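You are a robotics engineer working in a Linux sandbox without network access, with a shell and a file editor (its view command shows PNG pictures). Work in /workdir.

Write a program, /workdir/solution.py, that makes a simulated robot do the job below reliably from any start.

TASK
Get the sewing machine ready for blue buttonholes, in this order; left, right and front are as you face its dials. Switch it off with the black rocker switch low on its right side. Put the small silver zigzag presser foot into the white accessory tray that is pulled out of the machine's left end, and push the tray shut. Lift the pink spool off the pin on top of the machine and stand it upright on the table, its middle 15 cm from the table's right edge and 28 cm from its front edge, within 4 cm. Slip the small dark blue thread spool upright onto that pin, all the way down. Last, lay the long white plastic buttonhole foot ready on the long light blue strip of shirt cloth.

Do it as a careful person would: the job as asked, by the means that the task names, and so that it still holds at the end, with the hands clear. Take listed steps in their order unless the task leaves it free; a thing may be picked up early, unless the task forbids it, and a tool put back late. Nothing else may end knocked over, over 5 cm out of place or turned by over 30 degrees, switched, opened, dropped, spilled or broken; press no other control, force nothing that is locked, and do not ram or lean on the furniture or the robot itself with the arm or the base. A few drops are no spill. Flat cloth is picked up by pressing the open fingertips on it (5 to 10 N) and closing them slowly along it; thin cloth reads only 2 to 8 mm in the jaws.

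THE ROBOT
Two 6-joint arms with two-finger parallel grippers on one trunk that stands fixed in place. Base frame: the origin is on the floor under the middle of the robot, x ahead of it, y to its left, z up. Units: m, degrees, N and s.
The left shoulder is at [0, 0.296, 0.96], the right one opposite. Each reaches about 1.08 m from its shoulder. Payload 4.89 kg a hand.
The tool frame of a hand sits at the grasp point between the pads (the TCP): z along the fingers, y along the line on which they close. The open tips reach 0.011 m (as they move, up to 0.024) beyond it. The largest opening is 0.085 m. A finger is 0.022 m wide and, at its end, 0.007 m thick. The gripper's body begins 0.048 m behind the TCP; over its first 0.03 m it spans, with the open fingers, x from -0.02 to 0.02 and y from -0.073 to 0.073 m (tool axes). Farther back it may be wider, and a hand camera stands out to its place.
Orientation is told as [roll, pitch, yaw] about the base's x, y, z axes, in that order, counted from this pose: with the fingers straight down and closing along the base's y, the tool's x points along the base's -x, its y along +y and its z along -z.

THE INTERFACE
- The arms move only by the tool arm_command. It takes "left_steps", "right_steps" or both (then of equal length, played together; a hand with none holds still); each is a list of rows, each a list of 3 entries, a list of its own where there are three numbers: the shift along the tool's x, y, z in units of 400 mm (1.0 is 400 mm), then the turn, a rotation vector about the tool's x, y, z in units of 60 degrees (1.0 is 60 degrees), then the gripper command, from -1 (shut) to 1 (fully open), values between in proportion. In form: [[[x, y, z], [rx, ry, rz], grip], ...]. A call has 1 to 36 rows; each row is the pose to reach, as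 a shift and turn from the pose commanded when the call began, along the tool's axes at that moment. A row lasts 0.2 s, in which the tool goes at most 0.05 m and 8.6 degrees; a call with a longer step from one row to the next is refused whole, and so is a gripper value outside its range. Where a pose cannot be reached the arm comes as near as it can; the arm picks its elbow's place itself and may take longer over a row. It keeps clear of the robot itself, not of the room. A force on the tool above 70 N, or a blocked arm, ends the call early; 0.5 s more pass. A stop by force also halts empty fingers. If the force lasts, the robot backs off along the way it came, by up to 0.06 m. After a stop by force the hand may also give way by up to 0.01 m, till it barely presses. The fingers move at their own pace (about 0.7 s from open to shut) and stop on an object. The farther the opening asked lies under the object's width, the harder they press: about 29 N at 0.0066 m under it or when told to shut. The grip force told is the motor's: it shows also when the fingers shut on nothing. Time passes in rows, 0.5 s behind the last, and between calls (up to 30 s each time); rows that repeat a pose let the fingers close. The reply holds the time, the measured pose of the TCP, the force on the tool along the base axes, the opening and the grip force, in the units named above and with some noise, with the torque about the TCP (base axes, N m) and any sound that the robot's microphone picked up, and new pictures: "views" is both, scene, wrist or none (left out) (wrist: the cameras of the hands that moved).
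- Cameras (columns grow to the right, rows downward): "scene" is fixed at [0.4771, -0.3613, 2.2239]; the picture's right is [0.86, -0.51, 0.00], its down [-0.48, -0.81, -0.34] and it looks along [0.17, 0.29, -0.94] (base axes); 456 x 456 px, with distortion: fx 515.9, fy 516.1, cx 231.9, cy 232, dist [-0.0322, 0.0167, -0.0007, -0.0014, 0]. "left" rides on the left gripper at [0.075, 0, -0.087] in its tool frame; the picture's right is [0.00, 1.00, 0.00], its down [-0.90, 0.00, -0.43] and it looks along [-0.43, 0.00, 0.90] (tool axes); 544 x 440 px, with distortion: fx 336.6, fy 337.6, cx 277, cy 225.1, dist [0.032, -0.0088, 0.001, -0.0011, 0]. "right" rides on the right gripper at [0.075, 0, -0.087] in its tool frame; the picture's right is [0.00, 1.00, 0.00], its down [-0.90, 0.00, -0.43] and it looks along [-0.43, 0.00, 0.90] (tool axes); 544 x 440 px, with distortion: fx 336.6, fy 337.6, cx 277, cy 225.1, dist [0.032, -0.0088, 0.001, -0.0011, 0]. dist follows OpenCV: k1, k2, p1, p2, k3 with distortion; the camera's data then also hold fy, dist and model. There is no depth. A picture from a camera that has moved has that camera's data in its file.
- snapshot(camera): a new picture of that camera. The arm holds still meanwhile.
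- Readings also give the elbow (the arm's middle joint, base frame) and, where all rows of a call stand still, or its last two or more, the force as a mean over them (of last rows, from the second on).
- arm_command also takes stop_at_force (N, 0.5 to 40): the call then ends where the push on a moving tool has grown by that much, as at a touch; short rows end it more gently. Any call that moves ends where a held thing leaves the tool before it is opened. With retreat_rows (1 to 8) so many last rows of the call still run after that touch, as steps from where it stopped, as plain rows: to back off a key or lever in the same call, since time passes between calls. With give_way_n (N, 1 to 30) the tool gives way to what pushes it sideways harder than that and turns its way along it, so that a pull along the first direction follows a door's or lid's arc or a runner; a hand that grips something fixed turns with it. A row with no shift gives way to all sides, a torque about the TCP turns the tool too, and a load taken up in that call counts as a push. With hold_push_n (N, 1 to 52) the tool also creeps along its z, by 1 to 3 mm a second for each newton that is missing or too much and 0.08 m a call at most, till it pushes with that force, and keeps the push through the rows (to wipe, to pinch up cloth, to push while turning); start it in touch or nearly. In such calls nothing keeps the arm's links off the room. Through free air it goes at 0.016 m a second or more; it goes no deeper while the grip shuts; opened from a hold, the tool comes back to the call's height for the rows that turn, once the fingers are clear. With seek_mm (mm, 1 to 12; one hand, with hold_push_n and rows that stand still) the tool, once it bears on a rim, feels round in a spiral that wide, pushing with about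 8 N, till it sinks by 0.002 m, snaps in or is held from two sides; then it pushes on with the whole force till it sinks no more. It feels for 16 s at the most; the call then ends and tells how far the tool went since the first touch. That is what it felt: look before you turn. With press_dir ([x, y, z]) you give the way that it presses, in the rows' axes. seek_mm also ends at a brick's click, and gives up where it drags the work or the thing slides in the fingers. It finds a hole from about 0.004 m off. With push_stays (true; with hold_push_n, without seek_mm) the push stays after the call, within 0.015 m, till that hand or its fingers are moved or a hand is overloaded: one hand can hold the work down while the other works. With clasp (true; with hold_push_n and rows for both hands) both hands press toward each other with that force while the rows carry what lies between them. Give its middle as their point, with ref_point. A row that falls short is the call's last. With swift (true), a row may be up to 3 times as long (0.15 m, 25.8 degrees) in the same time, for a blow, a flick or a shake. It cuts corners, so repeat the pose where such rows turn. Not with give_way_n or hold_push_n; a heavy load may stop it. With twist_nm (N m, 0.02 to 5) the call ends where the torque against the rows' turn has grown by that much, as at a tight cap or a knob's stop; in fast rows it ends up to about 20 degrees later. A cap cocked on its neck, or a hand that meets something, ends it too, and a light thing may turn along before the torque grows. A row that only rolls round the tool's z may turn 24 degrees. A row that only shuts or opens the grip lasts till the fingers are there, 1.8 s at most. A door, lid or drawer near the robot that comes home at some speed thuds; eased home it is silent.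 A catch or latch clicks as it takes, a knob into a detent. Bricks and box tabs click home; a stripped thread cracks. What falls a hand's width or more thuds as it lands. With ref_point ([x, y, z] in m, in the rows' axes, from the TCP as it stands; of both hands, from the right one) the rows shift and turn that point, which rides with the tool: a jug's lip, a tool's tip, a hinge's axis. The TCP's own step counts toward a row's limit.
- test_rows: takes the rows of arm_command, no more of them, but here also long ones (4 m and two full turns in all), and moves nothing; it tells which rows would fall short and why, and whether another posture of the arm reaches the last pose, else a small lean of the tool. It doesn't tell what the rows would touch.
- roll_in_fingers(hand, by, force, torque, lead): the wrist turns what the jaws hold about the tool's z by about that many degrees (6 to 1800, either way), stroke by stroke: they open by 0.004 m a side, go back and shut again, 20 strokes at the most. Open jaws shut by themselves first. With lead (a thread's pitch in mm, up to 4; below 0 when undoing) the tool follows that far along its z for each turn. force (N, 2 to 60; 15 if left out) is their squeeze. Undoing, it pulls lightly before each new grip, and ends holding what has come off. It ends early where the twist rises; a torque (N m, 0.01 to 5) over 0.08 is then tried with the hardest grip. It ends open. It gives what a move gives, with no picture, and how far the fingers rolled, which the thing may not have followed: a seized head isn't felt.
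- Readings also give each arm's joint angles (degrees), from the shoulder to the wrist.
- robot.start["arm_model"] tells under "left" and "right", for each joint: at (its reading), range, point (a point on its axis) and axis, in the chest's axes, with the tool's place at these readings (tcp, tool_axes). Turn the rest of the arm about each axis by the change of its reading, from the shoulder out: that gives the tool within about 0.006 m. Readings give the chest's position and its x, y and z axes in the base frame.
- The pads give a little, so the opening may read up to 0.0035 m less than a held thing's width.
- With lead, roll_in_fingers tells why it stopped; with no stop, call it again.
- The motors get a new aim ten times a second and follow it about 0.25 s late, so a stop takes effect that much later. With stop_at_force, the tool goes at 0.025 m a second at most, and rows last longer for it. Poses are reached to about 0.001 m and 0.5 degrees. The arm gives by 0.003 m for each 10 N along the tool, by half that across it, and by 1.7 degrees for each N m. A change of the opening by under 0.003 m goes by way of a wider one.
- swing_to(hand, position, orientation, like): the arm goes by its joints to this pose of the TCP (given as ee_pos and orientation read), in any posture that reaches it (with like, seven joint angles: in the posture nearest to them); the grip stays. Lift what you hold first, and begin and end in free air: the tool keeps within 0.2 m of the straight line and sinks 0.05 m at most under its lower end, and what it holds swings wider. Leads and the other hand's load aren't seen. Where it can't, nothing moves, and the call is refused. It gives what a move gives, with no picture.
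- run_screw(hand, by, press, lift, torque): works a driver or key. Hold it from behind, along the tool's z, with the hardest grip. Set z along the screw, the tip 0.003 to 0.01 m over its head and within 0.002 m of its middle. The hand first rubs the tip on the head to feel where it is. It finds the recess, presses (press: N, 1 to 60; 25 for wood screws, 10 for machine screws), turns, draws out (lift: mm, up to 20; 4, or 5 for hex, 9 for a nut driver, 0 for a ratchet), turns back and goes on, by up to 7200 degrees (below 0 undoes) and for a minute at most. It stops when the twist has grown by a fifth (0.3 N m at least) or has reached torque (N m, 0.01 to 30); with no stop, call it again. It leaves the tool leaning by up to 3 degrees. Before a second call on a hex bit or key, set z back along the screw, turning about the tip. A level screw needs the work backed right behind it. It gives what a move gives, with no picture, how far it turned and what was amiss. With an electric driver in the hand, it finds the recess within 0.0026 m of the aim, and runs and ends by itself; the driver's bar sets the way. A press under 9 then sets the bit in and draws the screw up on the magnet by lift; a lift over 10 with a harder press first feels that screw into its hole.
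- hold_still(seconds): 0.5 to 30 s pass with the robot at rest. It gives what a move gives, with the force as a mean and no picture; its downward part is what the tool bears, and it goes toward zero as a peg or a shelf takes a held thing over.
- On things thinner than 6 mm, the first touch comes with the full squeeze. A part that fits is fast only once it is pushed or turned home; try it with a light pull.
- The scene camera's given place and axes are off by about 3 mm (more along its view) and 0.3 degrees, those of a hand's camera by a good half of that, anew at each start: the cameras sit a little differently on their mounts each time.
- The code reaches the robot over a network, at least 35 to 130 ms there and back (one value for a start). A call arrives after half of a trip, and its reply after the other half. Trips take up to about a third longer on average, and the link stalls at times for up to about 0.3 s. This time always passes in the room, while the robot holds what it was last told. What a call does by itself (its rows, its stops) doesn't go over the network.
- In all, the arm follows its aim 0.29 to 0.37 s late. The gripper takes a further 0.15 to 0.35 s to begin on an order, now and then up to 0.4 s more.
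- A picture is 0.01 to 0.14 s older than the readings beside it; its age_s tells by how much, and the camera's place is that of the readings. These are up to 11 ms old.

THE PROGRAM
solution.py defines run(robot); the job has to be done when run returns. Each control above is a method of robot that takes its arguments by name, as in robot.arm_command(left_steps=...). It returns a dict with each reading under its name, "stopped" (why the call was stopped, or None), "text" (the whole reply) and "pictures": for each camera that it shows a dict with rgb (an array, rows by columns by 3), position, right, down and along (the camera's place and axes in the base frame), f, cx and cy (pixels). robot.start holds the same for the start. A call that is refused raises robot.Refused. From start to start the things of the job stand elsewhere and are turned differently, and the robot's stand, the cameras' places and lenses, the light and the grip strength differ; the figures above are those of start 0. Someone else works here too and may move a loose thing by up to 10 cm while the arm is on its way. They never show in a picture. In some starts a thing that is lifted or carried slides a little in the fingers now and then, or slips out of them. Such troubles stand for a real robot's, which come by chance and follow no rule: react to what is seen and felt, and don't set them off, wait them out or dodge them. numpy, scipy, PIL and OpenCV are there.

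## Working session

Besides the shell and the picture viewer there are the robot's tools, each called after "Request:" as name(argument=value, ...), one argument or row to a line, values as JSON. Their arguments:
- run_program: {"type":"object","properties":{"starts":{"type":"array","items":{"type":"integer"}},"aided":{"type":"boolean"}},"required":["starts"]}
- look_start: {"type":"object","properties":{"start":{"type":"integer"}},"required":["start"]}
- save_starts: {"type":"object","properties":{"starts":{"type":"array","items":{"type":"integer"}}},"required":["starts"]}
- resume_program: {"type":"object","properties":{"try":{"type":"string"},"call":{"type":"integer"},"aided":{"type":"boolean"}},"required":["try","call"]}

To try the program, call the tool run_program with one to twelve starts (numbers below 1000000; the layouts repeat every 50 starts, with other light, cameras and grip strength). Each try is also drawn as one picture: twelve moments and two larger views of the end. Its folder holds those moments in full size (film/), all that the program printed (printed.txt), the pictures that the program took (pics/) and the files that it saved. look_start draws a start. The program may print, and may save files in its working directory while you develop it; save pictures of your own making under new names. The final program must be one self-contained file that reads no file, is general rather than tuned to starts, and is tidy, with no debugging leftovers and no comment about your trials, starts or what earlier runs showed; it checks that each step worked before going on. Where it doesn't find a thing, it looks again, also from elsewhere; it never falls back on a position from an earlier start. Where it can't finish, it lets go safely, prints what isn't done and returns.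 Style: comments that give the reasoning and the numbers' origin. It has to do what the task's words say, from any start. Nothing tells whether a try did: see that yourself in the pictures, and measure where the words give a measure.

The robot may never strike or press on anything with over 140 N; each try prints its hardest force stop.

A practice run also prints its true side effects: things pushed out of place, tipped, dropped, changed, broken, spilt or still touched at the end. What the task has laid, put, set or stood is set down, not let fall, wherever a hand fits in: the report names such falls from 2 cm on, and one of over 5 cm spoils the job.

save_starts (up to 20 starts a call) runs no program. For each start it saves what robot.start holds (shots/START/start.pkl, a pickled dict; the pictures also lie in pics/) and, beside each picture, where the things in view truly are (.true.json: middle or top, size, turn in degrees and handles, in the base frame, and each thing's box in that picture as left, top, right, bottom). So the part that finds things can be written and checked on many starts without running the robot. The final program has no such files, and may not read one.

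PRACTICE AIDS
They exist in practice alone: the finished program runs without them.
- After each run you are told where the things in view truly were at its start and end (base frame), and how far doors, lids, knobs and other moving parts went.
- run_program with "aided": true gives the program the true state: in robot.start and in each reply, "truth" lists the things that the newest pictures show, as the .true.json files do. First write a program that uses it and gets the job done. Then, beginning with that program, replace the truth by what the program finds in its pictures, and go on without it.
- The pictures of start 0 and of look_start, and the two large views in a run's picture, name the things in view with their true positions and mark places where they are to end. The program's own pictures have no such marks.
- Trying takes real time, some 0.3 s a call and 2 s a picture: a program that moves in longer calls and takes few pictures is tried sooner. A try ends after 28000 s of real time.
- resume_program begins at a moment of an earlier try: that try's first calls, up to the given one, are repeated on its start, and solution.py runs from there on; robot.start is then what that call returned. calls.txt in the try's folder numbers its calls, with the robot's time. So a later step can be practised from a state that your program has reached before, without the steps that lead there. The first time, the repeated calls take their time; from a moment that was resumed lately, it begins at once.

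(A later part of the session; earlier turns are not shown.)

```bash
cd /workdir && sed -n 421,814p src/50_job.py
```

```text
        grips = []
        for azimuth in range(-130, 131, 10):
            grip = spool_grip(spool, azimuth, tilt)
            gap = hand.gap([grip, grip.raised(0.05), before(grip)], SPOOL_OPENING, (name, "other arm"))
            if gap > 0.003:   # a millimetre of room weighs as much as 20 degrees of joint travel
                grips.append((min(gap, 0.012) - 5e-5 * hand.effort(before(grip)), grip))
        return grips

    def shut_on_spool(self, hand, name, held, width=SPOOL_WIDTH):
        hand.open_to(0)
        if abs(hand.opening - width) > 0.005:
            raise Trouble(f"the fingers missed the {name}")
        hand.hold(name, held)
        self.room.things.pop(name, None)
        self.fallen.discard(name)

    def grip_spool(self, hand, name, spool, grip):
        """Come down round the spool and shut the fingers, if it is still there then."""
        hand.open_to(SPOOL_OPENING)
        hand.line(grip.raised(0.045))
        touched = hand.feel(grip, TOUCH, 0.005)
        there = None if touched else seek_flange(hand.picture(), spool, 0.005)
        if there is None:
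            raise Trouble(f"the {name} is not between the fingers")
        hand.settle(grip.shifted((there.p - spool.p) * [1, 1, 0]), 0.0012)
        self.shut_on_spool(hand, name, grip.inverse() @ spool)

    def take_spool(self, hand, name, spool=None):
        """Lift a spool off the table."""
        spool = spool or self.find(hand, name)
        for _ in range(TRIES):
            if lean(spool) > 45:
                spool = self.stand_up(name, spool)
                self.use(hand)
            grips = self.table_grips(hand, name, spool, self.spool_tilt)
            if not grips:
                spool = self.shift_spool(name, spool)
                self.use(hand)
                continue
            grip = max(grips, key=lambda option: option[0])[1]
            hand.open_to(WIDEST)
            hand.travel(before(grip))
            aimed, spool = spool, self.look_again(hand, name)
            if distance(spool.p, aimed.p) < 0.006 and lean(spool) < 45:
                break
        else:
            raise Trouble(f"the {name} is not where it was seen")
        self.grip_spool(hand, name, spool, grip.shifted(spool.p - aimed.p))
        hand.line(hand.aim.raised(LOW))

    def measure_held(self, hand):
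        """See how the spool sits in the fingers now. Tells whether that could be made out."""
        for _ in range(2):
            spool = fit_held_spool(hand.picture(), hand.pose @ hand.held, hand.holding)
            if spool is not None:
                hand.hold(hand.holding, hand.pose.inverse() @ spool)
                return True
            hand.line(hand.aim.raised(0.01).backed(0.01))   # another background
        return False

    def room_at(self, place):
        return self.room.gap(spool_balls(level_pose(*place, 0)), NO_LOAD)

    def spare_places(self, near):
        """Places on the bare table between the cloth and the machine where the hand that serves the pin
        can take a spool; the roomy and near ones first."""
        places = self.room.table(grid(np.arange(0.17, 0.32, 0.035), np.arange(0.08, 0.45, 0.04), TABLE_Z)).reshape(-1, 3)
        for place in sorted(places, key=lambda place: 0.1 * distance(place, near) - min(self.room_at(place), 0.07)):
            if len(self.table_grips(self.spool_hand, None, level_pose(*place, 0), self.spool_tilt)) > 2:
                yield place

    def standing_place(self, hand):
        """Where the held spool is to be stood, and the grip there. The pink goes to its own place if it can."""
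        name, goal = hand.holding, self.room.table(PINK_PLACE)
        tilt = float(np.clip(180 - lean(hand.held), SPOOL_TILTS[0], FALLEN_TILTS[-1]))

        def merit(place):
            return min(0.045, self.room_at(place)) - 0.6 * distance(place, goal)

        # Of the 4 cm that the task allows, up to 2.4 serve to leave room round the other things.
        round_goal = sorted([goal] + [place for r in (0.008, 0.016, 0.024) for place in ring(goal, r)], key=merit, reverse=True)
        groups = [round_goal[:9], round_goal[9:]] if name == PINK else []
        for group in itertools.chain(groups, ([place] for place in self.spare_places(hand.pose.p))):
            options = [(score + 0.3 * merit(place), place, grip) for place in group if self.room_at(place) > 0.002
                       for score, grip in self.table_grips(hand, name, level_pose(*place, 0), tilt)]
            if options:
                return max(options, key=lambda option: option[0])[1:]
        raise Trouble(f"there is no room to stand the {name}")

    def stand_spool(self, hand):
        """Stand the held spool on the table, and give its frame as it is seen afterwards."""
        name = hand.holding
        place, grip = self.standing_place(hand)
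        if lean(hand.aim @ hand.held) > 45:
            hand.carry_high(grip.raised(HOVER))
        else:
            hand.carry_low([grip.raised(LOW)])
        self.measure_held(hand)
        ends = (upright(hand, place, share) for share in (1, 0.7, 0.4, 0))
        end = next((end for end in ends if hand.gap([end, before(end)], SPOOL_OPENING) > 0.002), grip)
        hand.line(end.raised(0.012))
        if not hand.feel(end.raised(-0.016), TOUCH):
            raise Trouble(f"the {name} did not meet the table")
        hand.let_go(SPOOL_OPENING)
        hand.line(before(hand.aim))
        hand.open_to(WIDEST)
        self.on_table.add(name)
        self.place(name, level_pose(*place, 0))
        return self.look_again(hand, name)

    def grip_from_above(self, name, spool, grips, width):
        """Take a spool with the hand and the grip that have most room. Gives the hand, or None if none is free."""
        opening = width + SPOOL_PLAY

        def score(option):
            hand, (rank, grip) = option
            gap = hand.gap([grip, grip.backed(0.04), grip.backed(0.08)], opening, (name, "other arm"))
            return -1 if gap < 0.002 else 1 + min(gap, 0.008) - 0.0005 * rank - 1e-6 * hand.effort(grip)

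        option = best(list(itertools.product((self.left, self.right), grips)), score, 0)
        if option is None:
            return None
        hand, grip = self.use(option[0]), option[1][1]
        hand.open_to(WIDEST)
        for far in (0.08, 0.13):
            hand.travel(grip.backed(far))
            picture = hand.picture()
            seen = fit_lying_spool(picture, spool, name) if lean(spool) > 45 else seek_flange(picture, spool, 0.005)
            if seen is not None:
                break
        shift = seen and (seen(SPOOL_MIDDLE) - spool(SPOOL_MIDDLE)) * [1, 1, 0]
        if seen is None or np.linalg.norm(shift) > 0.008 or abs(seen.R[:, 2] @ spool.R[:, 2]) < 0.97:
            raise Trouble(f"the {name} is not where it was seen")
        hand.open_to(opening)
        hand.line(grip.shifted(shift).backed(0.045))
        if hand.feel(grip.shifted(shift), TOUCH, 0.004):
            raise Trouble(f"the fingers did not come down round the {name}")
        self.shut_on_spool(hand, name, grip.inverse() @ spool, width)
        return hand

    def label_up(self, name, spool):
        """A lying spool's frame with its z toward the end that bears the label, which is its top."""
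        for end in sorted((spool, end_for_end(spool)), key=lambda end: end.R[0, 2]):   # the one facing the robot first
            for hand in (self.left, self.right) if end.R[1, 2] > 0 else (self.right, self.left):
                try:
                    picture = self.use(hand).look(end(ring(SPOOL_HEIGHT * UP, SPOOL_RADIUS)), 0.19, unit(end.R[:, 2] + UP))
                except Unreachable:
                    continue
                contrast = label_contrast(picture, end)
                if contrast is not None:   # the print reads 0.14 to 0.28, the bare end 0.08 at most
                    return end if contrast > 0.11 else end_for_end(end)
        return spool

    def stand_up(self, name, spool):
        """Stand a spool that has fallen over. The hand takes it slanted along its axis, the way it would
        take it if the table were a wall."""
        for _ in range(2):
            spool = self.label_up(name, spool)
            # The fingertips stay 2 mm over the table, or pass over a foot that lies alongside.
            grips = [(rank + 4 * (up > 0.005), (spool @ spool_grip(BASE, 0, tilt)).raised(up))
                     for rank, tilt in enumerate(FALLEN_TILTS) for up in (0.0045, 0.011)]
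            hand = self.grip_from_above(name, spool, grips, SPOOL_WIDTH)
            if hand is not None:
                hand.line(hand.aim.raised(LOW))
                return self.stand_spool(hand)
            spool = self.shift_spool(name, spool)
        raise Trouble(f"there is no room to stand the {name} up")

    def shift_spool(self, name, spool):
        """Take a spool from above, as it stands or lies, to where there is room round it."""
        if lean(spool) < 45:
            point, choices = spool.p + 0.04 * UP, [(range(0, 360, 20), SPOOL_WIDTH, [0])]
        else:   # across it, where need be off its middle, or else by its ends
            along = azimuth_of(spool.R[:, 2])
            point, choices = spool(SPOOL_MIDDLE), [((along, along + 180), SPOOL_WIDTH, [0, -0.015, 0.015]),
                                                   ((along - 90, along + 90), SPOOL_HEIGHT, [0, -0.006, 0.006])]
        for azimuths, width, offsets in choices:
            grips = []
            for azimuth, off, tilt, cant in itertools.product(azimuths, offsets, (0, -15, 15, -35, 35, -55), (0, -12, 12)):
                grip = putting(vec(0, 0, 0.012), point + off * heading(azimuth), tool_axes(tilt, azimuth) @ turn("x", cant))
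                grips.append(((abs(tilt) + abs(cant)) / 10 + 200 * abs(off), over_ground(grip, width, ground_under(spool))))
            hand = self.grip_from_above(name, spool, grips, width)
            if hand is not None:
                break
        else:
            raise Trouble(f"there is no room to take the {name}")
        hand.line(hand.aim.raised(LOW))
        self.lay_aside(hand)
        return self.find(hand, name)

    def lay_aside(self, hand):
        """Set a spool that is held from above down on a spare place; a lying one with its top toward the robot."""
        name, spool = hand.holding, hand.aim @ hand.held
        height, turned = (SPOOL_RADIUS, 180 - azimuth_of(spool.R[:, 2])) if lean(spool) > 45 else (SPOOL_HEIGHT / 2, 0)
        for place, off in ((place, off) for place in self.spare_places(spool.p) for off in (0, 45, -45, 90, -90, 180)):
            end = putting(hand.held(SPOOL_MIDDLE), place + height * UP, turn("z", turned + off) @ hand.aim.R)
            if hand.gap([end, end.backed(0.08)], hand.opening + SPOOL_PLAY) > 0.005:
                break
        else:
            raise Trouble(f"there is no room to set the {name} down")
        hand.carry_low([end.raised(LOW)])
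        hand.feel(end.raised(-0.012), TOUCH)
        spool = hand.pose @ hand.held
        hand.let_go(hand.opening + SPOOL_PLAY)
        hand.line(hand.aim.backed(0.08))
        self.place(name, spool)

    def spool_on_pin(self, hand, grip):
        """The name and frame of the spool that shows on the pin, looking from above its grip."""
        hand.open_to(WIDEST)
        hand.travel(before(grip))
        for pose in (before(grip), before(grip).backed(0.03)):
            hand.line(pose)
            picture = hand.picture()
            spool = seek_flange(picture, self.room.machine.raised(PIN_SEAT_Z), 0.005)
            name = spool and spool_name(picture, spool)
            if name:
                self.room.pin_radius = SPOOL_RADIUS
                return name, spool
        self.room.pin_radius = PIN_RADIUS
        return None, None

    def take_off_machine(self, hand, name):
        """A spool that has slipped may have come down on the machine's top. Take it from there to the table."""
        machine = self.room.machine
        top = machine(grid(np.linspace(*TOP_X, 4), np.linspace(*TOP_Y, 8), PIN_SEAT_Z + SPOOL_RADIUS))
        for side in (0, -0.6) if name in self.fallen else ():
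            spool = find_on_machine(hand.look(top, 0.28, machine.R @ unit(vec(-1, side, 1.2))), machine, name)
            if spool is not None:
                self.shift_spool(name, spool)
                break

    def grip_on_pin(self, hand, name, spool, grip):
        self.grip_spool(hand, name, spool, grip.shifted((spool.p - self.room.machine.p) * [1, 1, 0]))
        self.room.pin_radius = PIN_RADIUS

    def lift_on_pin(self, hand, end):
        """Draw the held spool slowly straight up."""
        if hand.feel(end, 10, 0.005):
            raise Trouble(f"the {hand.holding} sticks on the pin")

    def lower_on_pin(self, hand):
        for force in (4, 8):   # rubbing on the pin may end the first push early
            above = hand.pose(hand.held.p)[2] - PIN_SEAT_Z
            if above > 0.002:
                hand.feel(hand.aim.raised(-above - 0.007), force, 0.002)
        hand.let_go(SPOOL_OPENING)
        hand.line(before(hand.aim))

    def pin_ways(self, hand, over):
        """Ways for the held spool from the table to the pose over the pin. A spool that falls tips over and
        rolls. So they lead straight up, far from the table's edges, and then close over the machine's top."""
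        routes = []
        for x, y in itertools.product((-0.145, -0.18), (0.14, 0.17, 0.1, 0.06)):
            beside = 0.045 * unit(vec(x, y))
            routes.append([(x, y, TABLE_Z + LOW), (x, y, PIN_SEAT_Z + 0.012),
                           (*beside, PIN_SEAT_Z + 0.012), (*beside, PIN_SEAT_Z + OVER_PIN)])
        return self.free_ways(hand, routes, over)

    def stand_pink_spool(self):
        hand, grip = self.pin_grip()
        name, spool = self.spool_on_pin(hand, grip)
        if name == PINK:
            self.grip_on_pin(hand, PINK, spool, grip)
            over = hand.aim.raised(OVER_PIN)
            ways = self.pin_ways(hand, over)
            self.lift_on_pin(hand, over)
            for way in ways[:1]:
                for pose in way[-2::-1]:
                    hand.line(pose)
            self.correct_pink_spool(self.stand_spool(hand))
        else:
            self.on_table.add(PINK)
            self.take_off_machine(hand, PINK)
            self.correct_pink_spool()

    def correct_pink_spool(self, spool=None):
        """See that the pink spool stands on its place, and stand it there if it does not."""
        def placed():
            return lean(spool) < 45 and distance(spool.p, self.room.table(PINK_PLACE)) < 0.032

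        hand = self.pin_grip()[0]
        spool = spool or self.find(hand, PINK)
        if lean(spool) > 45:
            spool = self.stand_up(PINK, spool)
        if PINK in self.fallen or not placed():
            self.take_spool(self.use(hand), PINK, spool)
            spool = self.stand_spool(hand)
        if not placed():
            raise Trouble("the pink spool does not stand on its place")

    def mount_blue_spool(self):
        hand, grip = self.pin_grip()
        name, spool = self.spool_on_pin(hand, grip)
        if name is None:
            self.take_off_machine(hand, BLUE)
            self.take_spool(self.use(hand), BLUE)
            over = grip.raised(OVER_PIN)
            hand.hoist(self.pin_ways(hand, over), over)
            self.find_pin(hand)
        elif name == BLUE:   # an earlier try has dropped it there or left it short: seat it by hand
            self.grip_on_pin(hand, BLUE, spool, grip)
            self.lift_on_pin(hand, hand.aim.raised(0.02))
        if hand.holding:
            self.lower_on_pin(hand)
            name, spool = self.spool_on_pin(hand, grip)
        if name != BLUE or spool.p[2] > PIN_SEAT_Z + 0.004:
            raise Trouble("the blue spool is not all the way down on the pin")
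        self.on_table.remove(BLUE)

    def find_pin(self, hand):
        """Get the held spool's hole over the pin's tip. It has only 1.4 mm of play, and the spool can shift in
        the fingers. So it is measured there before each try, and the last millimetres are found by touch."""
        length = PIN_TIP_Z - PIN_SEAT_Z
        for _ in range(3):
            if not self.measure_held(hand):
                raise Trouble("the blue spool is not to be made out in the fingers")
            over = upright(hand, self.room.machine([0, 0, PIN_TIP_Z + 0.005]))
            if hand.gap([over, over.raised(-length)], ignore=("pin",)) < -0.005:
                raise Trouble("the blue spool has turned too far in the fingers")
            hand.settle(over, 0.001)
            if hand.feel(over.raised(-0.017), TOUCH, 0.001):
                hand.seek_down()
            if hand.pose(hand.held.p)[2] < PIN_TIP_Z - 0.007:
                return
            hand.line(over)
        raise Trouble("the blue spool does not find the pin")

    # ----- when a step fails -----

    def rise(self, hand):
        """Take a hand that is among things up into free air."""
        if hand.gap_at(hand.angles, cruising=True) < TRAVEL_GAP:
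            if not hand.holding and hand.grip == -1 and hand.opening > 0.002:
                hand.open_to(hand.opening + 0.008)
            hand.line(best([hand.aim.raised(up).backed(back) for up, back in ((0.07, 0), (0.05, 0.04), (0, 0.07), (0.03, 0))],
                           lambda pose: hand.gap([pose], ignore=("pin",))))

    def put_down(self, hand):
        name = hand.holding
        if name in BODY:   # back to where it lay
            end = self.seen[name] @ hand.held.inverse()
            hand.travel(end.raised(HOVER))
            self.lay_foot(hand, end)
        elif hand.held.R[0, 2] > 0.3 and hand.held.R[2, 2] < 0:   # its top is toward the camera, as in spool_grip
            self.stand_spool(hand)
        else:
            self.lay_aside(hand)

    def back_off(self):
        for hand in (self.left, self.right):
            self.rise(hand)
            if hand.holding:
                self.put_down(hand)

    def attempt(self, step):
        """Carry out a step. Each try begins with free hands and a new look at how things stand."""
        for number in range(TRIES):
            try:
                if number:
                    self.back_off()
                return step()
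            except Trouble as trouble:
                print(f"Trouble: {trouble}.")
                if isinstance(trouble, Slipped):   # the search for it begins under where it fell
                    self.seen[trouble.name] = level_pose(*trouble.place[:2], TABLE_Z, 0)
                    self.fallen.add(trouble.name)
                if number == TRIES - 1:
                    raise


def run(robot):
    job = Job(robot)
    steps = [(job.survey, "finding the machine and the table"),
             (job.switch_off, "switching the machine off"),
             (job.stow_zigzag_foot, "putting the zigzag foot into the tray"),
             (job.shut_tray, "shutting the tray"),
             (job.stand_pink_spool, "standing the pink spool on the table"),
             (job.mount_blue_spool, "slipping the blue spool onto the pin"),
             (job.lay_buttonhole_foot, "laying the buttonhole foot on the strip"),
             (job.correct_pink_spool, "seeing that the pink spool still stands on its place")]
    try:
        while steps:
            job.attempt(steps[0][0])
            steps.pop(0)
    except (Trouble, robot.Refused) as trouble:
        print(f"Stopped: {trouble}. Not done: {'; '.join(what for _, what in steps)}.")
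    else:
        print("All steps are done.")
    for move in (job.back_off, job.left.park, job.right.park):
        try:
            job.attempt(move)
        except (Trouble, robot.Refused) as trouble:
            print(f"A hand is not clear: {trouble}.")
```

```bash
cd /workdir && cat src/44_spools.py src/45_things.py
```

```text
# ---------------------------------------------------------------------------------------------
# Seeing a spool
# ---------------------------------------------------------------------------------------------
# A spool's frame lies in the middle of its underside, with z along its axis.

PINK, BLUE = "pink spool", "blue spool"
THREAD_RADIUS = {PINK: 0.0138, BLUE: 0.0124}


def spool_balls(spool):
    centres = np.vstack([rim(0.0075, z, range(0, 360, 60))[:, 0] for z in (0.007, 0.02, 0.034, 0.047)])
    return np.c_[spool(centres), np.full(len(centres), 0.009)]


def thread_tint(picture, name):
    """A channel that is high on this spool's thread and about zero on white and grey."""
    return picture.ratio(0, 1) if name == PINK else picture.ratio(2, 0)


def flange_edges(facing):
    """The top flange and its hole. Of the flange's rim the upper edge shows on the far side, and
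    the lower one on the side `facing` the camera."""
    angles = np.arange(0, 360, 10)
    flange = rim(SPOOL_RADIUS, SPOOL_HEIGHT - FLANGE / 2, angles)
    flange[..., 2] -= 0.3 * FLANGE * np.cos(np.radians(angles - facing))[:, None]
    return np.vstack([flange, rim(HOLE_RADIUS, SPOOL_HEIGHT, angles[::2], False)])


def fit_flange(picture, guess, spread, reaches=(4, 2)):
    """A spool's frame from its top flange alone; it keeps the axis of `guess`. None if none is there."""
    edges = guess(flange_edges(azimuth_of(guess.local(picture.camera.p))))
    edges = edges[picture.shows(edges[:, 0])]
    if len(edges) < 36:
        return None
    fit = fit_outline([(picture.shade, 0.5, lambda shift: picture.pixels(edges + shift))], np.zeros(3), spread, reaches)
    return guess.shifted(fit.values) if fit.support > 0.55 else None


def seek_flange(picture, guess, within):
    """A spool's frame, where its top may lie some way to the side of the guess."""
    edges = guess(flange_edges(azimuth_of(guess.local(picture.camera.p))))
    steps = np.arange(-within, within + 1e-6, 0.0007)
    shifts = grid(steps, steps).reshape(-1, 3) @ guess.R.T
    shift = max(shifts, key=lambda s: step_across(picture.shade, picture.pixels(edges + s), 2.5).clip(max=3).sum())
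    return fit_flange(picture, guess.shifted(shift), [0.004] * 3, (8, 4, 2))


def fit_held_spool(picture, guess, name):
    """The frame of a spool between the fingers, where it may have slid and turned; or None.

    The flange gives the top. The place where the thread ends on the lower flange gives the axis."""
    guess = seek_flange(picture, guess, 0.012)
    if guess is None:
        return None
    facing = azimuth_of(guess.local(picture.camera.p))
    flange, thread = flange_edges(facing), rim(THREAD_RADIUS[name], FLANGE, facing + np.linspace(-55, 55, 23))
    tint, top = thread_tint(picture, name), SPOOL_HEIGHT * UP

    def frame(values):
        axes = guess.R @ spin([*values[3:], 0])
        return Pose(guess(top) + values[:3] - axes @ top, axes)

    across = heading(facing + 90)[:2]
    start = max((np.r_[0, 0, 0, angle * across] for angle in np.arange(-20, 20.1, 0.5)),
                key=lambda values: np.median(step_across(tint, picture.pixels(frame(values)(thread)), 2.5)))
    fit = fit_outline([(picture.shade, 0.5, lambda values: picture.pixels(frame(values)(flange))),
                       (tint, 0.08, lambda values: picture.pixels(frame(values)(thread)))],
                      start, [0.003, 0.003, 0.003, 5, 5], [6, 3, 2])
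    return frame(fit.values) if fit.support > 0.55 else None


def lying(middle):
    """The frame of a spool that lies along the x of the level frame `middle`, with its own x down."""
    return middle @ Pose(vec(-SPOOL_HEIGHT / 2, 0, SPOOL_RADIUS), turn("y", 90))


def end_for_end(spool):
    return spool @ Pose(SPOOL_HEIGHT * UP, turn("x", 180))


def ground_under(spool):
    return PIN_SEAT_Z if spool.p[2] > TRAY_TOP_Z else TABLE_Z


def fit_lying_spool(picture, guess, name):
    """A lying spool's frame from the outline of its thread, close to a guess; or None."""
    middle = level_pose(*guess(SPOOL_MIDDLE)[:2], ground_under(guess), azimuth_of(guess.R[:, 2]))
    eye, radius = lying(middle).local(picture.camera.p), THREAD_RADIUS[name]
    facing = azimuth_of(eye)
    away = np.clip(0.007 * (SPOOL_HEIGHT / 2 - eye[2]) / np.hypot(*eye[:2]), -0.01, 0.01)   # from the nearer flange
    sides = np.vstack([edge(radius * out + (0.012 + max(away, 0)) * UP, radius * out + (0.042 + min(away, 0)) * UP, -out, 12)
                       for out in (heading(facing - 88), heading(facing + 88))])
    ends = []
    for z, inward in ((0.003, 1), (SPOOL_HEIGHT - 0.003, -1)):
        # Seen from beyond an end, that flange's rim hides the last of the thread.
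        ends.append(rim(SPOOL_RADIUS if inward * (eye[2] - z) < 0 else radius, z, facing + np.linspace(-45, 45, 10)))
        ends[-1][:, 2] = ends[-1][:, 0] + 1e-4 * inward * UP

    def frame(values):
        return lying(middle @ level_pose(values[0], values[1], 0, values[2]))

    def outline(values):
        """The colour bleeds over its edge on dark ground and falls short of it on white, so the size is fitted too."""
        size = 1 + values[[3, 3, 4]]
        return picture.pixels(frame(values)((np.vstack([sides] + ends) - SPOOL_MIDDLE) * size + SPOOL_MIDDLE))

    fit = fit_outline([(thread_tint(picture, name), 0.08, outline)],
                      np.zeros(5), [0.005, 0.003, 5, 0.06, 0.02], [10, 5, 3], 1.5)
    return frame(fit.values) if fit.support > 0.7 else None


def label_contrast(picture, spool):
    """How much darker than their ground the marks on the spool's top end are; None if that does not show."""
    spool = seek_flange(picture, spool, 0.003)
    if spool is None:
        return None
    face = [rim(radius, SPOOL_HEIGHT, range(0, 360, 5))[:, 0] for radius in np.arange(0.0065, 0.0116, 0.001)]
    greys = sample(picture.grey, picture.pixels(spool(face)))
    # A line of print spans 70 degrees at most; shading is wider.
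    return np.percentile(1 - greys / grey_closing(greys, size=(1, 15), mode="wrap"), 95)


def spool_name(picture, spool):
    """Which spool this is, by the thread on its side against its white flange; None if that does not show."""
    facing = azimuth_of(spool.local(picture.camera.p))
    side = picture.pixels(spool([rim(0.012, z, facing + vec(-30, 0, 30))[:, 0] for z in np.arange(0.005, 0.04, 0.005)]))
    white = picture.pixels(spool(rim(0.009, SPOOL_HEIGHT, range(0, 360, 20))[:, 0]))
    # The pink reads about 0.8 over the white and the blue 0.7; wood stays under 0.25.
    for name in THREAD_RADIUS:
        tint = thread_tint(picture, name)
        if np.percentile(sample(tint, side), 75) - np.median(sample(tint, white)) > 0.38:
            return name
    return None


def find_on_machine(picture, machine, name):
    """The frame of a spool that stands or lies on the machine's top; or None."""
    tint = thread_tint(picture, name)
    top = machine(grid(np.arange(*TOP_X, 0.001), np.arange(*TOP_Y, 0.001), PIN_SEAT_Z))
    # As it would look from straight above if all were as high as a lying spool's axis, one pixel a millimetre.
    thread = sample(tint, picture.pixels(top + SPOOL_RADIUS * UP)) - np.median(sample(tint, picture.pixels(top))) > 0.38
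    count, labels = cv2.connectedComponents(cv2.morphologyEx(np.uint8(thread), cv2.MORPH_OPEN, disc(4)))
    for patch in (top[labels == label] for label in range(1, count)):
        # The thread of an upright spool seems to stretch away from the camera, beginning at its foot.
        away = unit((patch.mean(axis=0) - picture.camera.p) * [1, 1, 0])
        foot = patch[patch @ away < np.min(patch @ away) + 0.01].mean(axis=0)
        spool = seek_flange(picture, Pose(foot + 0.022 * away, machine.R), 0.016)
        spool = spool and fit_flange(picture, spool.raised(PIN_SEAT_Z - spool.p[2]), [0.003, 0.003, 1e-5])
        if spool is not None and spool_name(picture, spool) == name:
            return spool
        # Of a lying one, the nearer flange may hide so much that the patch is hardly longer than wide.
        centre, _, angle = cv2.minAreaRect(np.float32(1000 * patch[:, :2]))
        for nearer, yaw in itertools.product((0.003, 0.009), (0, 90, 45, 135)):
            guess = level_pose(*vec(*centre) / 1000, PIN_SEAT_Z, angle + yaw).shifted(-nearer * away)
            spool = fit_lying_spool(picture, lying(guess), name)
            if spool is not None:
                return spool
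    return None


# ---------------------------------------------------------------------------------------------
# Seeing the loose things on the table
# ---------------------------------------------------------------------------------------------
# A foot's frame lies on the table under its middle, with x along it toward its toes. Its parts are
# rectangles (x from, x to, y from, y to) in millimetres, measured on rectified pictures of it.

ZIGZAG, BUTTONHOLE, CLOTH = "zigzag foot", "buttonhole foot", "cloth"
BODY = {ZIGZAG: [(-15.5, 15.5, -8, 8)],
        BUTTONHOLE: [(-53.5, 53.5, 7, 10.4), (-53.5, 53.5, -10.4, -7),    # the rails
                     (-53.5, -21, -7, 7), (17, 53.5, -7, 7),              # between them, beside the window
                     (-72, -53.5, -8, 8),                                 # the button guide
                     (-31, -25, -14.5, -10), (-9, -4, -14.5, -10)]}       # two tabs on one rail
CLOTH_SIZE = vec(0.24, 0.09)
MARGIN = 6   # mm of bare ground round a foot that count in the search for it
ZIGZAG_SIDES = np.vstack([edge((-0.0145, s * 0.008, 0.002), (0.0145, s * 0.008, 0.002), (0, -s, 0), 20) for s in (-1, 1)])
ZIGZAG_ENDS = np.vstack([edge((s * 0.0155, -0.007, 0.002), (s * 0.0155, 0.007, 0.002), (-s, 0, 0), 10) for s in (-1, 1)])
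ZIGZAG_EDGES = np.vstack([ZIGZAG_SIDES, ZIGZAG_ENDS])


def foot_balls(foot, name):
    """Balls in the foot's corners and along its sides."""
    points = [(x, y, 3) for x0, x1, y0, y1 in BODY[name] for y in {min(y0 + 3, y1 - 3), max(y0 + 3, y1 - 3)}
              for x in np.linspace(x0 + 3, x1 - 3, math.ceil((x1 - x0) / 7))]
    return np.c_[foot(np.array(points) / 1000), np.full(len(points), 0.004)]


def thing_balls(name, frame):
    return foot_balls(frame, name) if name in BODY else spool_balls(frame)


def stencil(body):
    """A mask with one pixel a millimetre, indexed by x and y, with the thing's middle at its centre."""
    half = math.ceil(np.abs(body).max() + MARGIN) + 2
    x, y = np.ogrid[-half:half + 1, -half:half + 1]
    return np.clip(sum(np.clip(np.minimum(x - x0, x1 - x) + 0.5, 0, 1) * np.clip(np.minimum(y - y0, y1 - y) + 0.5, 0, 1)
                       for x0, x1, y0, y1 in body), 0, 1).astype(np.float32)


def matches(feature, mask, margin, yaws, count):
    """Where a map is high under a mask and low in a margin round it: the best (x, y, yaw), in map
    pixels and degrees."""
    border = cv2.dilate(mask, disc(margin)) - mask
    kernel = mask / mask.sum() - border / border.sum()
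    centre = (len(mask) // 2,) * 2
    scores = np.array([cv2.filter2D(feature, -1, cv2.warpAffine(kernel, cv2.getRotationMatrix2D(centre, yaw, 1), mask.shape),
                                    borderType=cv2.BORDER_CONSTANT) for yaw in yaws])
    best, found = scores.max(axis=0), []
    for _ in range(count):
        x, y = np.unravel_index(best.argmax(), best.shape)
        found.append((x, y, yaws[scores[:, x, y].argmax()]))
        cv2.circle(best, (int(y), int(x)), 3 * margin, -1, -1)
    return found


def toe_evidence(picture, foot):
    """How clearly the ground shows through the zigzag foot's needle slot (4.5 mm from its middle) and
    through the slit between its toes, if these lie toward the frame's x."""
    def colours(xs, ys):
        pixels = picture.pixels(foot(grid(xs, ys, 2) / 1000))
        return np.log([sample(picture.rgb[..., k], pixels).ravel() + 10 for k in range(3)]).T

    def steel(xs, ys):
        return np.linalg.norm(colours(xs, ys) - ground, axis=1).mean()

    ground = np.median(colours(range(-14, 15, 2), (-12, 12)), axis=0)
    along, across = np.arange(7, 15, 0.5), np.arange(-2.5, 2.6, 0.5)
    return (max(steel([x - 3, x + 3], across) - steel([x], across) for x in (3.5, 4.5, 5.5))
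            + max(steel(along, [y - 2.5, y + 2.5]) - steel(along, [y]) for y in (-0.7, 0, 0.7)))


class TableView:
    """The frames of the loose things that one picture shows on the table, by name, in `things`."""

    def __init__(self, picture, room, names):
        self.picture, self.room = picture, room
        self.colours = Colours(picture, room.machine)
        # Maps have one pixel a millimetre. They cover 0.6 by 0.65 m of the table, round where the camera looks.
        middle = room.table.local(picture.on_plane(picture.centre, TABLE_Z * UP))
        self.corner = room.table @ level_pose(*np.clip(middle[:2] - 0.35, 0, [0.15, 0.6]), TABLE_Z, 0)
        self.points = self.corner(grid(np.arange(600) / 1000, np.arange(650) / 1000))
        self.blank = np.zeros(self.points.shape[:2], np.uint8)   # 1 on what is already accounted for
        self.projections = {}
        self.things = {name: spool for name, spool in self.find_upright_spools().items() if name in names}
        for name, find in ((PINK, lambda: self.find_lying_spool(PINK)), (BLUE, lambda: self.find_lying_spool(BLUE)),
                           (CLOTH, self.find_cloth), (BUTTONHOLE, self.find_buttonhole_foot), (ZIGZAG, self.find_zigzag_foot)):
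            frame = find() if name in names and name not in self.things else None
            if frame is not None:
                self.things[name] = frame

    def map(self, channel, height):
        """The channel as it would look from straight above if all lay at this height; 0 where that is hidden."""
        picture = self.picture
        if height not in self.projections:
            points = self.points + height * UP
            in_sight = np.uint8(self.room.in_sight(picture.camera.p, points[2::5, 2::5]))
            self.projections[height] = np.float32(picture.pixels(points)), cv2.resize(in_sight, self.blank.shape[::-1])
        pixels, in_sight = self.projections[height]
        shown = cv2.remap(picture.free, pixels, None, cv2.INTER_NEAREST) & in_sight & ~self.blank
        fine = picture.focal[0] * 0.001 / (picture.camera.p[2] - TABLE_Z)
        smooth = cv2.GaussianBlur(np.float32(channel), (0, 0), 0.45 * max(fine, 1))
        return cv2.remap(smooth, pixels, None, cv2.INTER_LINEAR) * shown

    def frame(self, x, y, yaw):
        return self.corner @ level_pose(x / 1000, y / 1000, 0, yaw)

    def mean(self, feature, frame, part):
        """The mean of a map over a rectangle of a thing's frame."""
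        x0, x1, y0, y1 = part
        points = frame(grid(np.arange(x0, x1 + 0.1), np.arange(y0, y1 + 0.1)) / 1000)
        return nearest(feature, self.corner.local(points)[..., 1::-1] * 1000).mean()

    def covered(self, frame, body):
        x, y, _ = np.moveaxis(1000 * frame.local(self.points), -1, 0)
        return np.any([(x0 <= x) & (x <= x1) & (y0 <= y) & (y <= y1) for x0, x1, y0, y1 in body], axis=0)

    def search(self, feature, mask, yaws, count):
        """The frames where a map best matches a mask: first roughly, at half the size, then to the degree."""
        def halved(image, first=0):
            return cv2.GaussianBlur(image, (0, 0), 0.8)[first::2, first::2]

        half = len(mask) // 2 + 4
        for x, y, yaw in matches(halved(feature), halved(mask, half % 2), MARGIN // 2, yaws, count):
            patch = cv2.getRectSubPix(feature, (2 * half + 1,) * 2, (2.0 * y, 2.0 * x))
            dx, dy, yaw = matches(patch, mask, MARGIN, np.arange(yaw - 10, yaw + 10.1), 1)[0]
            yield self.frame(2 * x + dx - half, 2 * y + dy - half, yaw)

    def find_upright_spools(self):
        """A white disc with a dark hole at the spool's height, and thread of one colour below it."""
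        picture = self.picture
        white = self.map(self.colours.white, SPOOL_HEIGHT)
        radius = np.hypot(*np.ogrid[-22:23, -22:23]) / 1000
        spools = {}
        for x, y, _ in matches(white, np.float32((radius > HOLE_RADIUS) & (radius < SPOOL_RADIUS)), 5, [0], 4):
            spool = fit_flange(picture, self.frame(x, y, 0), [0.003, 0.003, 1e-5])
            if spool is not None:
                spools.setdefault(spool_name(picture, spool), spool)
                picture.hide(spool([rim(SPOOL_RADIUS + 0.002, z, range(0, 360, 30))[:, 0] for z in (0, SPOOL_HEIGHT)]))
        return spools

    def find_lying_spool(self, name):
        """A patch of the thread's colour and size, 50 by 27 mm, that the spool's outline fits."""
        thread = cv2.morphologyEx(np.uint8(self.map(self.colours.thread[name], SPOOL_RADIUS) > 0.5), cv2.MORPH_OPEN, disc(4))
        count, labels = cv2.connectedComponents(thread)
        for label in range(1, count):
            centre, size, angle = cv2.minAreaRect(np.float32(np.argwhere(labels == label)))
            if 40 < max(size) < 75 and 18 < min(size) < 45:
                spool = fit_lying_spool(self.picture, lying(self.frame(*centre, angle + 90 * (size[0] < size[1]))), name)
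                if spool is not None:
                    return spool
        return None

    def find_cloth(self):
        """The box round the light blue, if it has the strip's size. The strip's sides wave by 1 cm."""
        cloth = cv2.morphologyEx(np.uint8(self.map(self.colours.cloth, 0.002) > 0.5), cv2.MORPH_OPEN, disc(4))
        _, labels, stats, _ = cv2.connectedComponentsWithStats(cloth)
        pieces = np.flatnonzero(stats[:, cv2.CC_STAT_AREA] > 2000)[1:]   # the foot may cut it in two
        if not len(pieces):
            return None
        centre, size, angle = cv2.minAreaRect(np.float32(np.argwhere(np.isin(labels, pieces))))
        if np.abs(vec(max(size), min(size)) / 1000 - CLOTH_SIZE).max() > 0.03:
            return None
        cloth = self.frame(*centre, angle + 90 * (size[0] < size[1]))
        around = cloth(grid(np.linspace(-0.13, 0.13, 14), np.linspace(-0.055, 0.055, 6)))
        return cloth if self.picture.shows(around).mean() > 0.95 else None   # else there may be more of it

    def find_buttonhole_foot(self):
        white, light = self.map(self.colours.white, 0.004), self.map(self.colours.light, 0.004)
        for foot in self.search(white, stencil(BODY[BUTTONHOLE]), np.arange(0, 360, 6), 3):
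            solid = min(self.mean(white, foot, part) for part in
                        ((-70, -55, -6, 6), (-50, -24, -8, 8), (20, 51, -8, 8), (-18, 14, 8, 9), (-18, 14, -9, -8)))
            # The lamp's glare on the wood can pass for white, but it is dimmer than the foot.
            bright = white * (light > 0.7 * self.mean(light, foot, (-50, -24, -8, 8)))
            beside = max(self.mean(bright, foot, part) for part in ((-50, 50, 15, 18), (0, 50, -18, -15), (-14, 10, -2, 2)))
            if solid > 0.55 and beside < 0.4:
                self.blank = cv2.dilate(np.uint8(self.covered(foot, BODY[BUTTONHOLE])), disc(3))
                return foot
        return None

    def find_zigzag_foot(self):
        """The steel mirrors the room, so it has no colour of its own. It shows as a busy patch on the
        smooth wood or cloth, and its straight sides tell it from the bobbin and the buttons."""
        picture = self.picture
        smooth = cv2.GaussianBlur(np.log(picture.grey + 20), (0, 0), 1.0)
        slopes = np.gradient(smooth)[::-1]
        # The wood's grain slopes by 0.01 a pixel, the foot's edges by 0.04 to 0.2.
        white = self.map(self.colours.white, 0.002)
        busy = np.maximum(self.map(np.clip(np.hypot(*slopes) / 0.02 - 1, 0, 1), 0.002), white)
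        busy = cv2.morphologyEx(busy, cv2.MORPH_CLOSE, disc(4))
        blur = 3000 * (picture.camera.p[2] - TABLE_Z) / picture.focal[0]   # an edge is busy for 3 pixels to each side

        def across_and_along(foot):
            at, along, normal = directions(picture.pixels(foot(ZIGZAG_EDGES)))
            slope = np.stack([sample(s, at) for s in slopes], axis=1)
            return np.abs(np.sum(slope * normal, axis=1)), np.abs(np.sum(slope * along, axis=1))

        def sharpness(foot):
            across, along = across_and_along(foot)
            return np.mean(np.sqrt(across) - np.sqrt(along))

        feet = []
        for foot in self.search(busy, stencil(BODY[ZIGZAG] + blur * vec(-1, 1, -1, 1)), np.arange(0, 180, 10), 10):
            x, y = 17.5 + blur, 10 + blur
            ends, sides = [(-x - 6, -x, -12, 12), (x, x + 6, -12, 12)], [(-13, 13, y, y + 3), (-13, 13, -y - 3, -y)]
            beside = sorted(self.mean(busy, foot, part) for part in ends + sides)
            # It may have a neighbour on one side, but what goes on white past an end is the buttonhole foot.
            if (self.mean(busy, foot, (-15, 15, -7, 7)) < 0.6 or beside[2] > 0.4
                    or max(self.mean(white, foot, part) for part in ends) > 0.15
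                    or not picture.shows(foot(1.3 * ZIGZAG_EDGES[:, 0])).all()):
                continue
            for step in (1, 0.5):
                foot = max((foot @ level_pose(step * dx / 1000, step * dy / 1000, 0, step * yaw) for dx, dy, yaw in
                            itertools.product(range(-2, 3), range(-1, 2), range(-6, 7, 3))), key=sharpness)
            across, along = across_and_along(foot)
            sharp = (across > 0.02) & (across > 2 * along)
            doubt = 0.12 * (max(self.mean(white, foot, part) for part in sides) > 0.15)   # it may be that foot's end
            if sharp[-len(ZIGZAG_ENDS):].mean() > 0.2:   # the shadow along the machine has sides, but no ends
                feet.append((sharp.mean() - doubt, foot))
        # The foot shows an edge along 0.7 to 0.95 of this outline, other things along 0.6 at most.
        share, foot = max(feet, key=lambda option: option[0], default=(0, None))
        if share < 0.65:
            return None
        return max((foot, foot @ level_pose(0, 0, 0, 180)), key=lambda frame: toe_evidence(picture, frame))
```

```bash
cd /workdir && cat spy.py mont.py; echo ------; sed -n 1,200p runs/038_start172/calls.txt | cut -c1-150 | sed -n 40,90p; echo -----; ls runs/038_start169/pics | grep png | tr '\n' ' '; grep -n "seek_mm\|stop_at" runs/038_start169/calls.txt | cut -c1-150 | tail -12
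```

```text
# ---- development only ----
import pickle,sys,time,traceback
LOG=[]
_print=print
def print(*a):
    t=' '.join(map(str,a))
    with open('spy.txt','a') as f: f.write(t+'\n')
    if not t.startswith(' '): _print(t[:200])
def _where():
    return '/'.join(f.name for f in traceback.extract_stack() if hasattr(Job,f.name) and f.name not in('attempt','__init__','note','use'))
class Spy:
    def __init__(s,robot):
        s.r=robot; s.start={**globals().get('START0',{}),**robot.start}; s.Refused=robot.Refused; s.T={}; s.take(robot.start); s.n=0; s.last={}; s.job=None
    def take(s,r):
        th=r.get('truth')
        if isinstance(th,dict): th=th['things']
        s.now=th
        for t in th or []:
            n=t['name']
            if n=='thread spool':
                s.T['spools']=[u for u in th if u['name']==n]; continue
            if n=='accessory tray' and 'top' in t: n='trayfloor'
            s.T[n]=t
    def arm_command(s,**k):
        r=s.r.arm_command(**k); s.n+=1; h='left' if 'left_steps' in k else 'right'
        extra=[l for l in r['text'].split('\n') if not l.startswith(('left_','right_','time_s','chest'))]
        st=(r['stopped'] or ''); st='TOUCH' if 'as much as was asked' in st else st[:110]
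        print(' ',s.n,r['time_s'],h[0],len(k[h+'_steps']),*[f'{a[:4]}={b}' for a,b in k.items() if 'steps' not in a and 'dir' not in a],r[h+'_ee_pos'],r[h+'_orientation'],'F',r[h+'_contact_force'],'w',r[h+'_opening'],st,*[l for l in extra if 'heard' in l or 'seek' in l or 'felt' in l or 'short' in l],_where().split('/')[-1])
        s.watch(r)
        s.last[h]={k:v for k,v in r.items() if k.startswith(h)}
        return r
    def watch(s,r):
        th=r.get('truth') or []
        if isinstance(th,dict): th=th['things']
        old=s.__dict__.setdefault('old',{})
        for n in ('zigzag presser foot','white buttonhole foot','shirt placket strip','thread spool'):
            now=[(t['centre'],t.get('tilt')) for t in th if t['name']==n and abs(t['centre'][2]-.799)>.001]
            for c,tl in now:
                far=min(np.linalg.norm(np.array(c)-r[h+'_ee_pos']) for h in('left','right') if h+'_ee_pos' in r)
                if n in old and old[n] and len(old[n])>=len(now) and min(np.linalg.norm(np.array(c)-o[0]) for o in old[n])>.004 and far>.05: print('   ! MOVED',n,old[n],'->',c,tl)
            if len(now)>=len(old.get(n,[])): old[n]=now
    def test_rows(s,**k):
        r=s.r.test_rows(**k); s.n+=1
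        if 'every row' not in r['text']: print(' ',s.n,'TEST',r['text'][:250])
        return r
    def snapshot(s,camera):
        r=s.r.snapshot(camera=camera); s.n+=1; s.take(r); j=s.job; tag=_where() or s.tag
        LOG.append(dict(n=s.n,camera=camera,tag=tag,truth=s.now,last=s.last.get(camera,{k:v for k,v in s.start.items() if k.startswith(camera)}),
             machine=j and j.room.machine and tuple(j.room.machine),table=j and j.room.table and tuple(j.room.table),tray_out=j and j.room.tray_out,on_table=j and set(j.on_table)))
        pickle.dump(LOG,open('log.pkl','wb'))
        print(' ',s.n,'snapshot',camera,tag)
        return r
    tag=''
def _r(v):
    if isinstance(v,Pose): return f'P{v.p.round(4).tolist()} yaw {v.yaw:.1f} lean {np.degrees(v.R[:2,2]).round(1).tolist()}'
    if isinstance(v,np.ndarray): return str(v.round(4).tolist())
    if isinstance(v,(tuple,list)): return '('+', '.join(_r(x) for x in v)+')'
    if isinstance(v,dict): return '{'+', '.join(f'{k}: {_r(x)}' for k,x in v.items())+'}'
    return str(v)
def _trace(name):
    f=globals()[name]
    def g(*a,**k):
        t=time.process_time(); v=f(*a,**k); print('   =',name,_r(v),f'{time.process_time()-t:.1f}s'); return v
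    globals()[name]=g
for _n in('find_mount_error','fit_machine','find_table','find_rocker','find_tray','bin_change','fit_held_spool','label_contrast'): _trace(_n)
NAMES={ZIGZAG:'zigzag presser foot',BUTTONHOLE:'white buttonhole foot',CLOTH:'shirt placket strip'}
ORACLE=set()
_note=Job.note
def note(self,picture):
    t0=time.process_time(); things=_note(self,picture); spy=self.left.robot; out=[]
    for name in self.on_table:
        ts=[t for t in spy.now or [] if t['name']==NAMES.get(name,'thread spool') and t['centre'][2]<.9]
        f=things.get(name)
        if name in ORACLE and ts and picture.shows(np.array(ts[0]['centre'])):
            things[name]=level_pose(*ts[0]['centre'][:2],TABLE_Z,ts[0]['yaw']-90); self.place(name,things[name])
        if f is None: out.append(f'{name[:4]} -'+('?' if ts else '')); continue
        if not ts: out.append(f'{name[:4]} {f.p[:2].round(4)} {f.yaw:.0f}'+' LYING'*(lean(f)>45)); continue
        mid=f(SPOOL_MIDDLE) if name in THREAD_RADIUS else f.p
        t=min(ts,key=lambda t:distance(np.array(t['centre']),f.p))
        out.append(f"{name[:4]} {f.p[:2].round(3)} err {((mid-t['centre'])[:2]*1000).round(1)}"+(f" LYING {azimuth_of(f.R[:,2]):.0f} (tilt {t['tilt']})" if lean(f)>45 else f" tilt {t['tilt']}" if t.get('tilt') else '')+(f" {(f.yaw-t['yaw']+180)%180-90:.0f}" if name in BODY else ''))
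    print('   = note',' | '.join(sorted(out)),f'{time.process_time()-t0:.1f}s')
    return things
Job.note=note
_init=Job.__init__
def init(self,robot): _init(self,robot); robot.job=self
Job.__init__=init
_run=run
def run(robot): _run(Spy(robot))
import sys,cv2,numpy as np
def mont(ims,cols,out,scale=1):
    h=max(i.shape[0] for i in ims); w=max(i.shape[1] for i in ims)
    rows=(len(ims)+cols-1)//cols
    M=np.zeros((rows*h,cols*w,3),np.uint8)
    for k,i in enumerate(ims):
        if i.ndim==2: i=cv2.cvtColor(i,cv2.COLOR_GRAY2BGR)
        M[k//cols*h:k//cols*h+i.shape[0],k%cols*w:k%cols*w+i.shape[1]]=i
    if scale!=1: M=cv2.resize(M,None,fx=scale,fy=scale,interpolation=cv2.INTER_CUBIC if scale>1 else cv2.INTER_AREA)
    cv2.imwrite(out,M)
if __name__=='__main__':
    out,cols,scale=sys.argv[1],int(sys.argv[2]),float(sys.argv[3])
    mont([cv2.imread(f) for f in sys.argv[4:]],cols,out,scale)
------
40 60.8 s snapshot
41 63.3 s arm_command
42 64.5 s arm_command
43 65.5 s arm_command
44 68.7 s arm_command
45 70.6 s arm_command
46 71.8 s arm_command
47 72.8 s arm_command
48 74.5 s arm_command
49 75.6 s arm_command
50 77.0 s arm_command
51 77.3 s test_rows
52 79.9 s arm_command
53 81.5 s arm_command
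54 81.6 s snapshot
55 82.0 s test_rows
56 83.8 s arm_command
57 83.8 s snapshot
58 84.9 s test_rows
59 86.7 s arm_command
60 86.7 s snapshot
61 89.3 s arm_command
62 90.6 s arm_command
63 92.0 s arm_command
64 93.5 s arm_command
65 93.8 s test_rows
66 96.4 s arm_command
67 98.0 s arm_command
68 98.0 s snapshot
69 98.4 s test_rows
70 100.5 s arm_command
71 100.5 s snapshot
72 101.6 s test_rows
73 103.8 s arm_command
74 103.8 s snapshot
75 106.2 s arm_command
76 107.5 s arm_command
77 109.0 s arm_command
78 110.4 s arm_command
79 110.7 s test_rows
80 113.3 s arm_command
81 115.3 s arm_command
82 115.3 s snapshot
83 115.8 s test_rows
84 117.8 s arm_command
85 117.8 s snapshot
86 119.0 s test_rows
87 121.2 s arm_command
88 121.3 s snapshot
89 123.8 s arm_command
90 125.0 s arm_command
-----
000_left.png 000_right.png 000_scene.png 003_left.png 006_right.png 013_right.png 016_right.png 021_right.png 027_right.png 036_right.png 042_left.png 046_left.png 051_left.png 055_left.png 083_left.png 098_left.png 106_right.png 111_right.png 123_right.png 130_right.png 134_right.png 136_right.png 141_right.png 144_right.png 149_right.png 160_right.png 166_right.png 175_right.png 189_right.png 191_right.png 196_right.png 198_right.png 202_right.png 205_right.png 209_right.png 212_right.png 215_right.png 218_right.png 223_right.png 226_right.png 229_right.png 232_right.png 236_right.png 239_right.png 242_right.png 245_right.png 248_right.png 252_right.png 258_right.png 260_right.png 265_right.png 268_right.png 271_right.png 274_right.png 277_right.png 280_right.png 285_right.png 288_right.png 291_right.png 294_right.png 297_right.png 301_right.png 304_right.png 307_right.png 310_right.png 313_right.png 320_right.png 322_right.png 326_right.png 329_right.png 333_right.png 336_right.png 339_right.png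 342_right.png 346_right.png 349_right.png 353_right.png 356_right.png 359_right.png 362_right.png 365_right.png 368_right.png 371_right.png 375_right.png 381_right.png 383_right.png 387_right.png 390_right.png 394_right.png 397_right.png 400_right.png 403_right.png 407_right.png 410_right.png 413_right.png 417_right.png 420_right.png 423_right.png 426_right.png 429_right.png 432_right.png 435_right.png 442_right.png 444_right.png 448_right.png 451_right.png 454_right.png 457_right.png 460_right.png 464_right.png 468_right.png 471_right.png 474_right.png 477_right.png 480_right.png 483_right.png 486_right.png 490_right.png 493_right.png 496_right.png 502_right.png 504_right.png 508_right.png 511_right.png 515_right.png 518_right.png 521_right.png 524_right.png 528_right.png 531_right.png 534_right.png 537_right.png 540_right.png 543_right.png 547_right.png 550_right.png 553_right.png 556_right.png 562_right.png 564_right.png 568_right.png 571_right.png 575_right.png 578_right.png 581_right.png 584_right.png 588_right.png 591_right.png 594_right.png 597_right.png 600_right.png 603_right.png 606_right.png 610_right.png 613_right.png 616_right.png 
```

```bash
cd /workdir && python3 mont.py v/a.png 3 0.8 runs/038_start169/pics/{166,175,189,191,196,198}_right.png && python3 mont.py v/b.png 3 0.8 runs/038_start172/pics/{044,048,065,068,072,089}_left.png; grep -v "test_rows" runs/038_start169/calls.txt | sed -n 125,165p | tr '\n' ';'
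```

```text
146 271.2 s arm_command;147 272.2 s arm_command;148 274.3 s arm_command;149 290.4 s arm_command;150 291.7 s arm_command;151 294.1 s arm_command;152 295.9 s arm_command;153 297.5 s arm_command;154 299.0 s arm_command;156 301.2 s arm_command;157 302.3 s arm_command;158 302.4 s snapshot;159 303.5 s arm_command;160 303.5 s snapshot;162 305.3 s arm_command;163 306.4 s arm_command;164 306.4 s snapshot;165 307.6 s arm_command;166 307.6 s snapshot;168 313.4 s arm_command;169 314.3 s arm_command;170 314.4 s snapshot;172 318.9 s arm_command;173 319.0 s snapshot;175 323.5 s arm_command;176 323.6 s snapshot;178 326.6 s arm_command;179 326.7 s snapshot;181 329.8 s arm_command;182 329.8 s snapshot;184 333.4 s arm_command;185 333.4 s snapshot;187 339.8 s arm_command;188 341.9 s arm_command;189 341.9 s snapshot;191 345.4 s arm_command;192 345.4 s snapshot;194 350.6 s arm_command;195 350.7 s snapshot;197 356.8 s arm_command;198 356.9 s snapshot;
```

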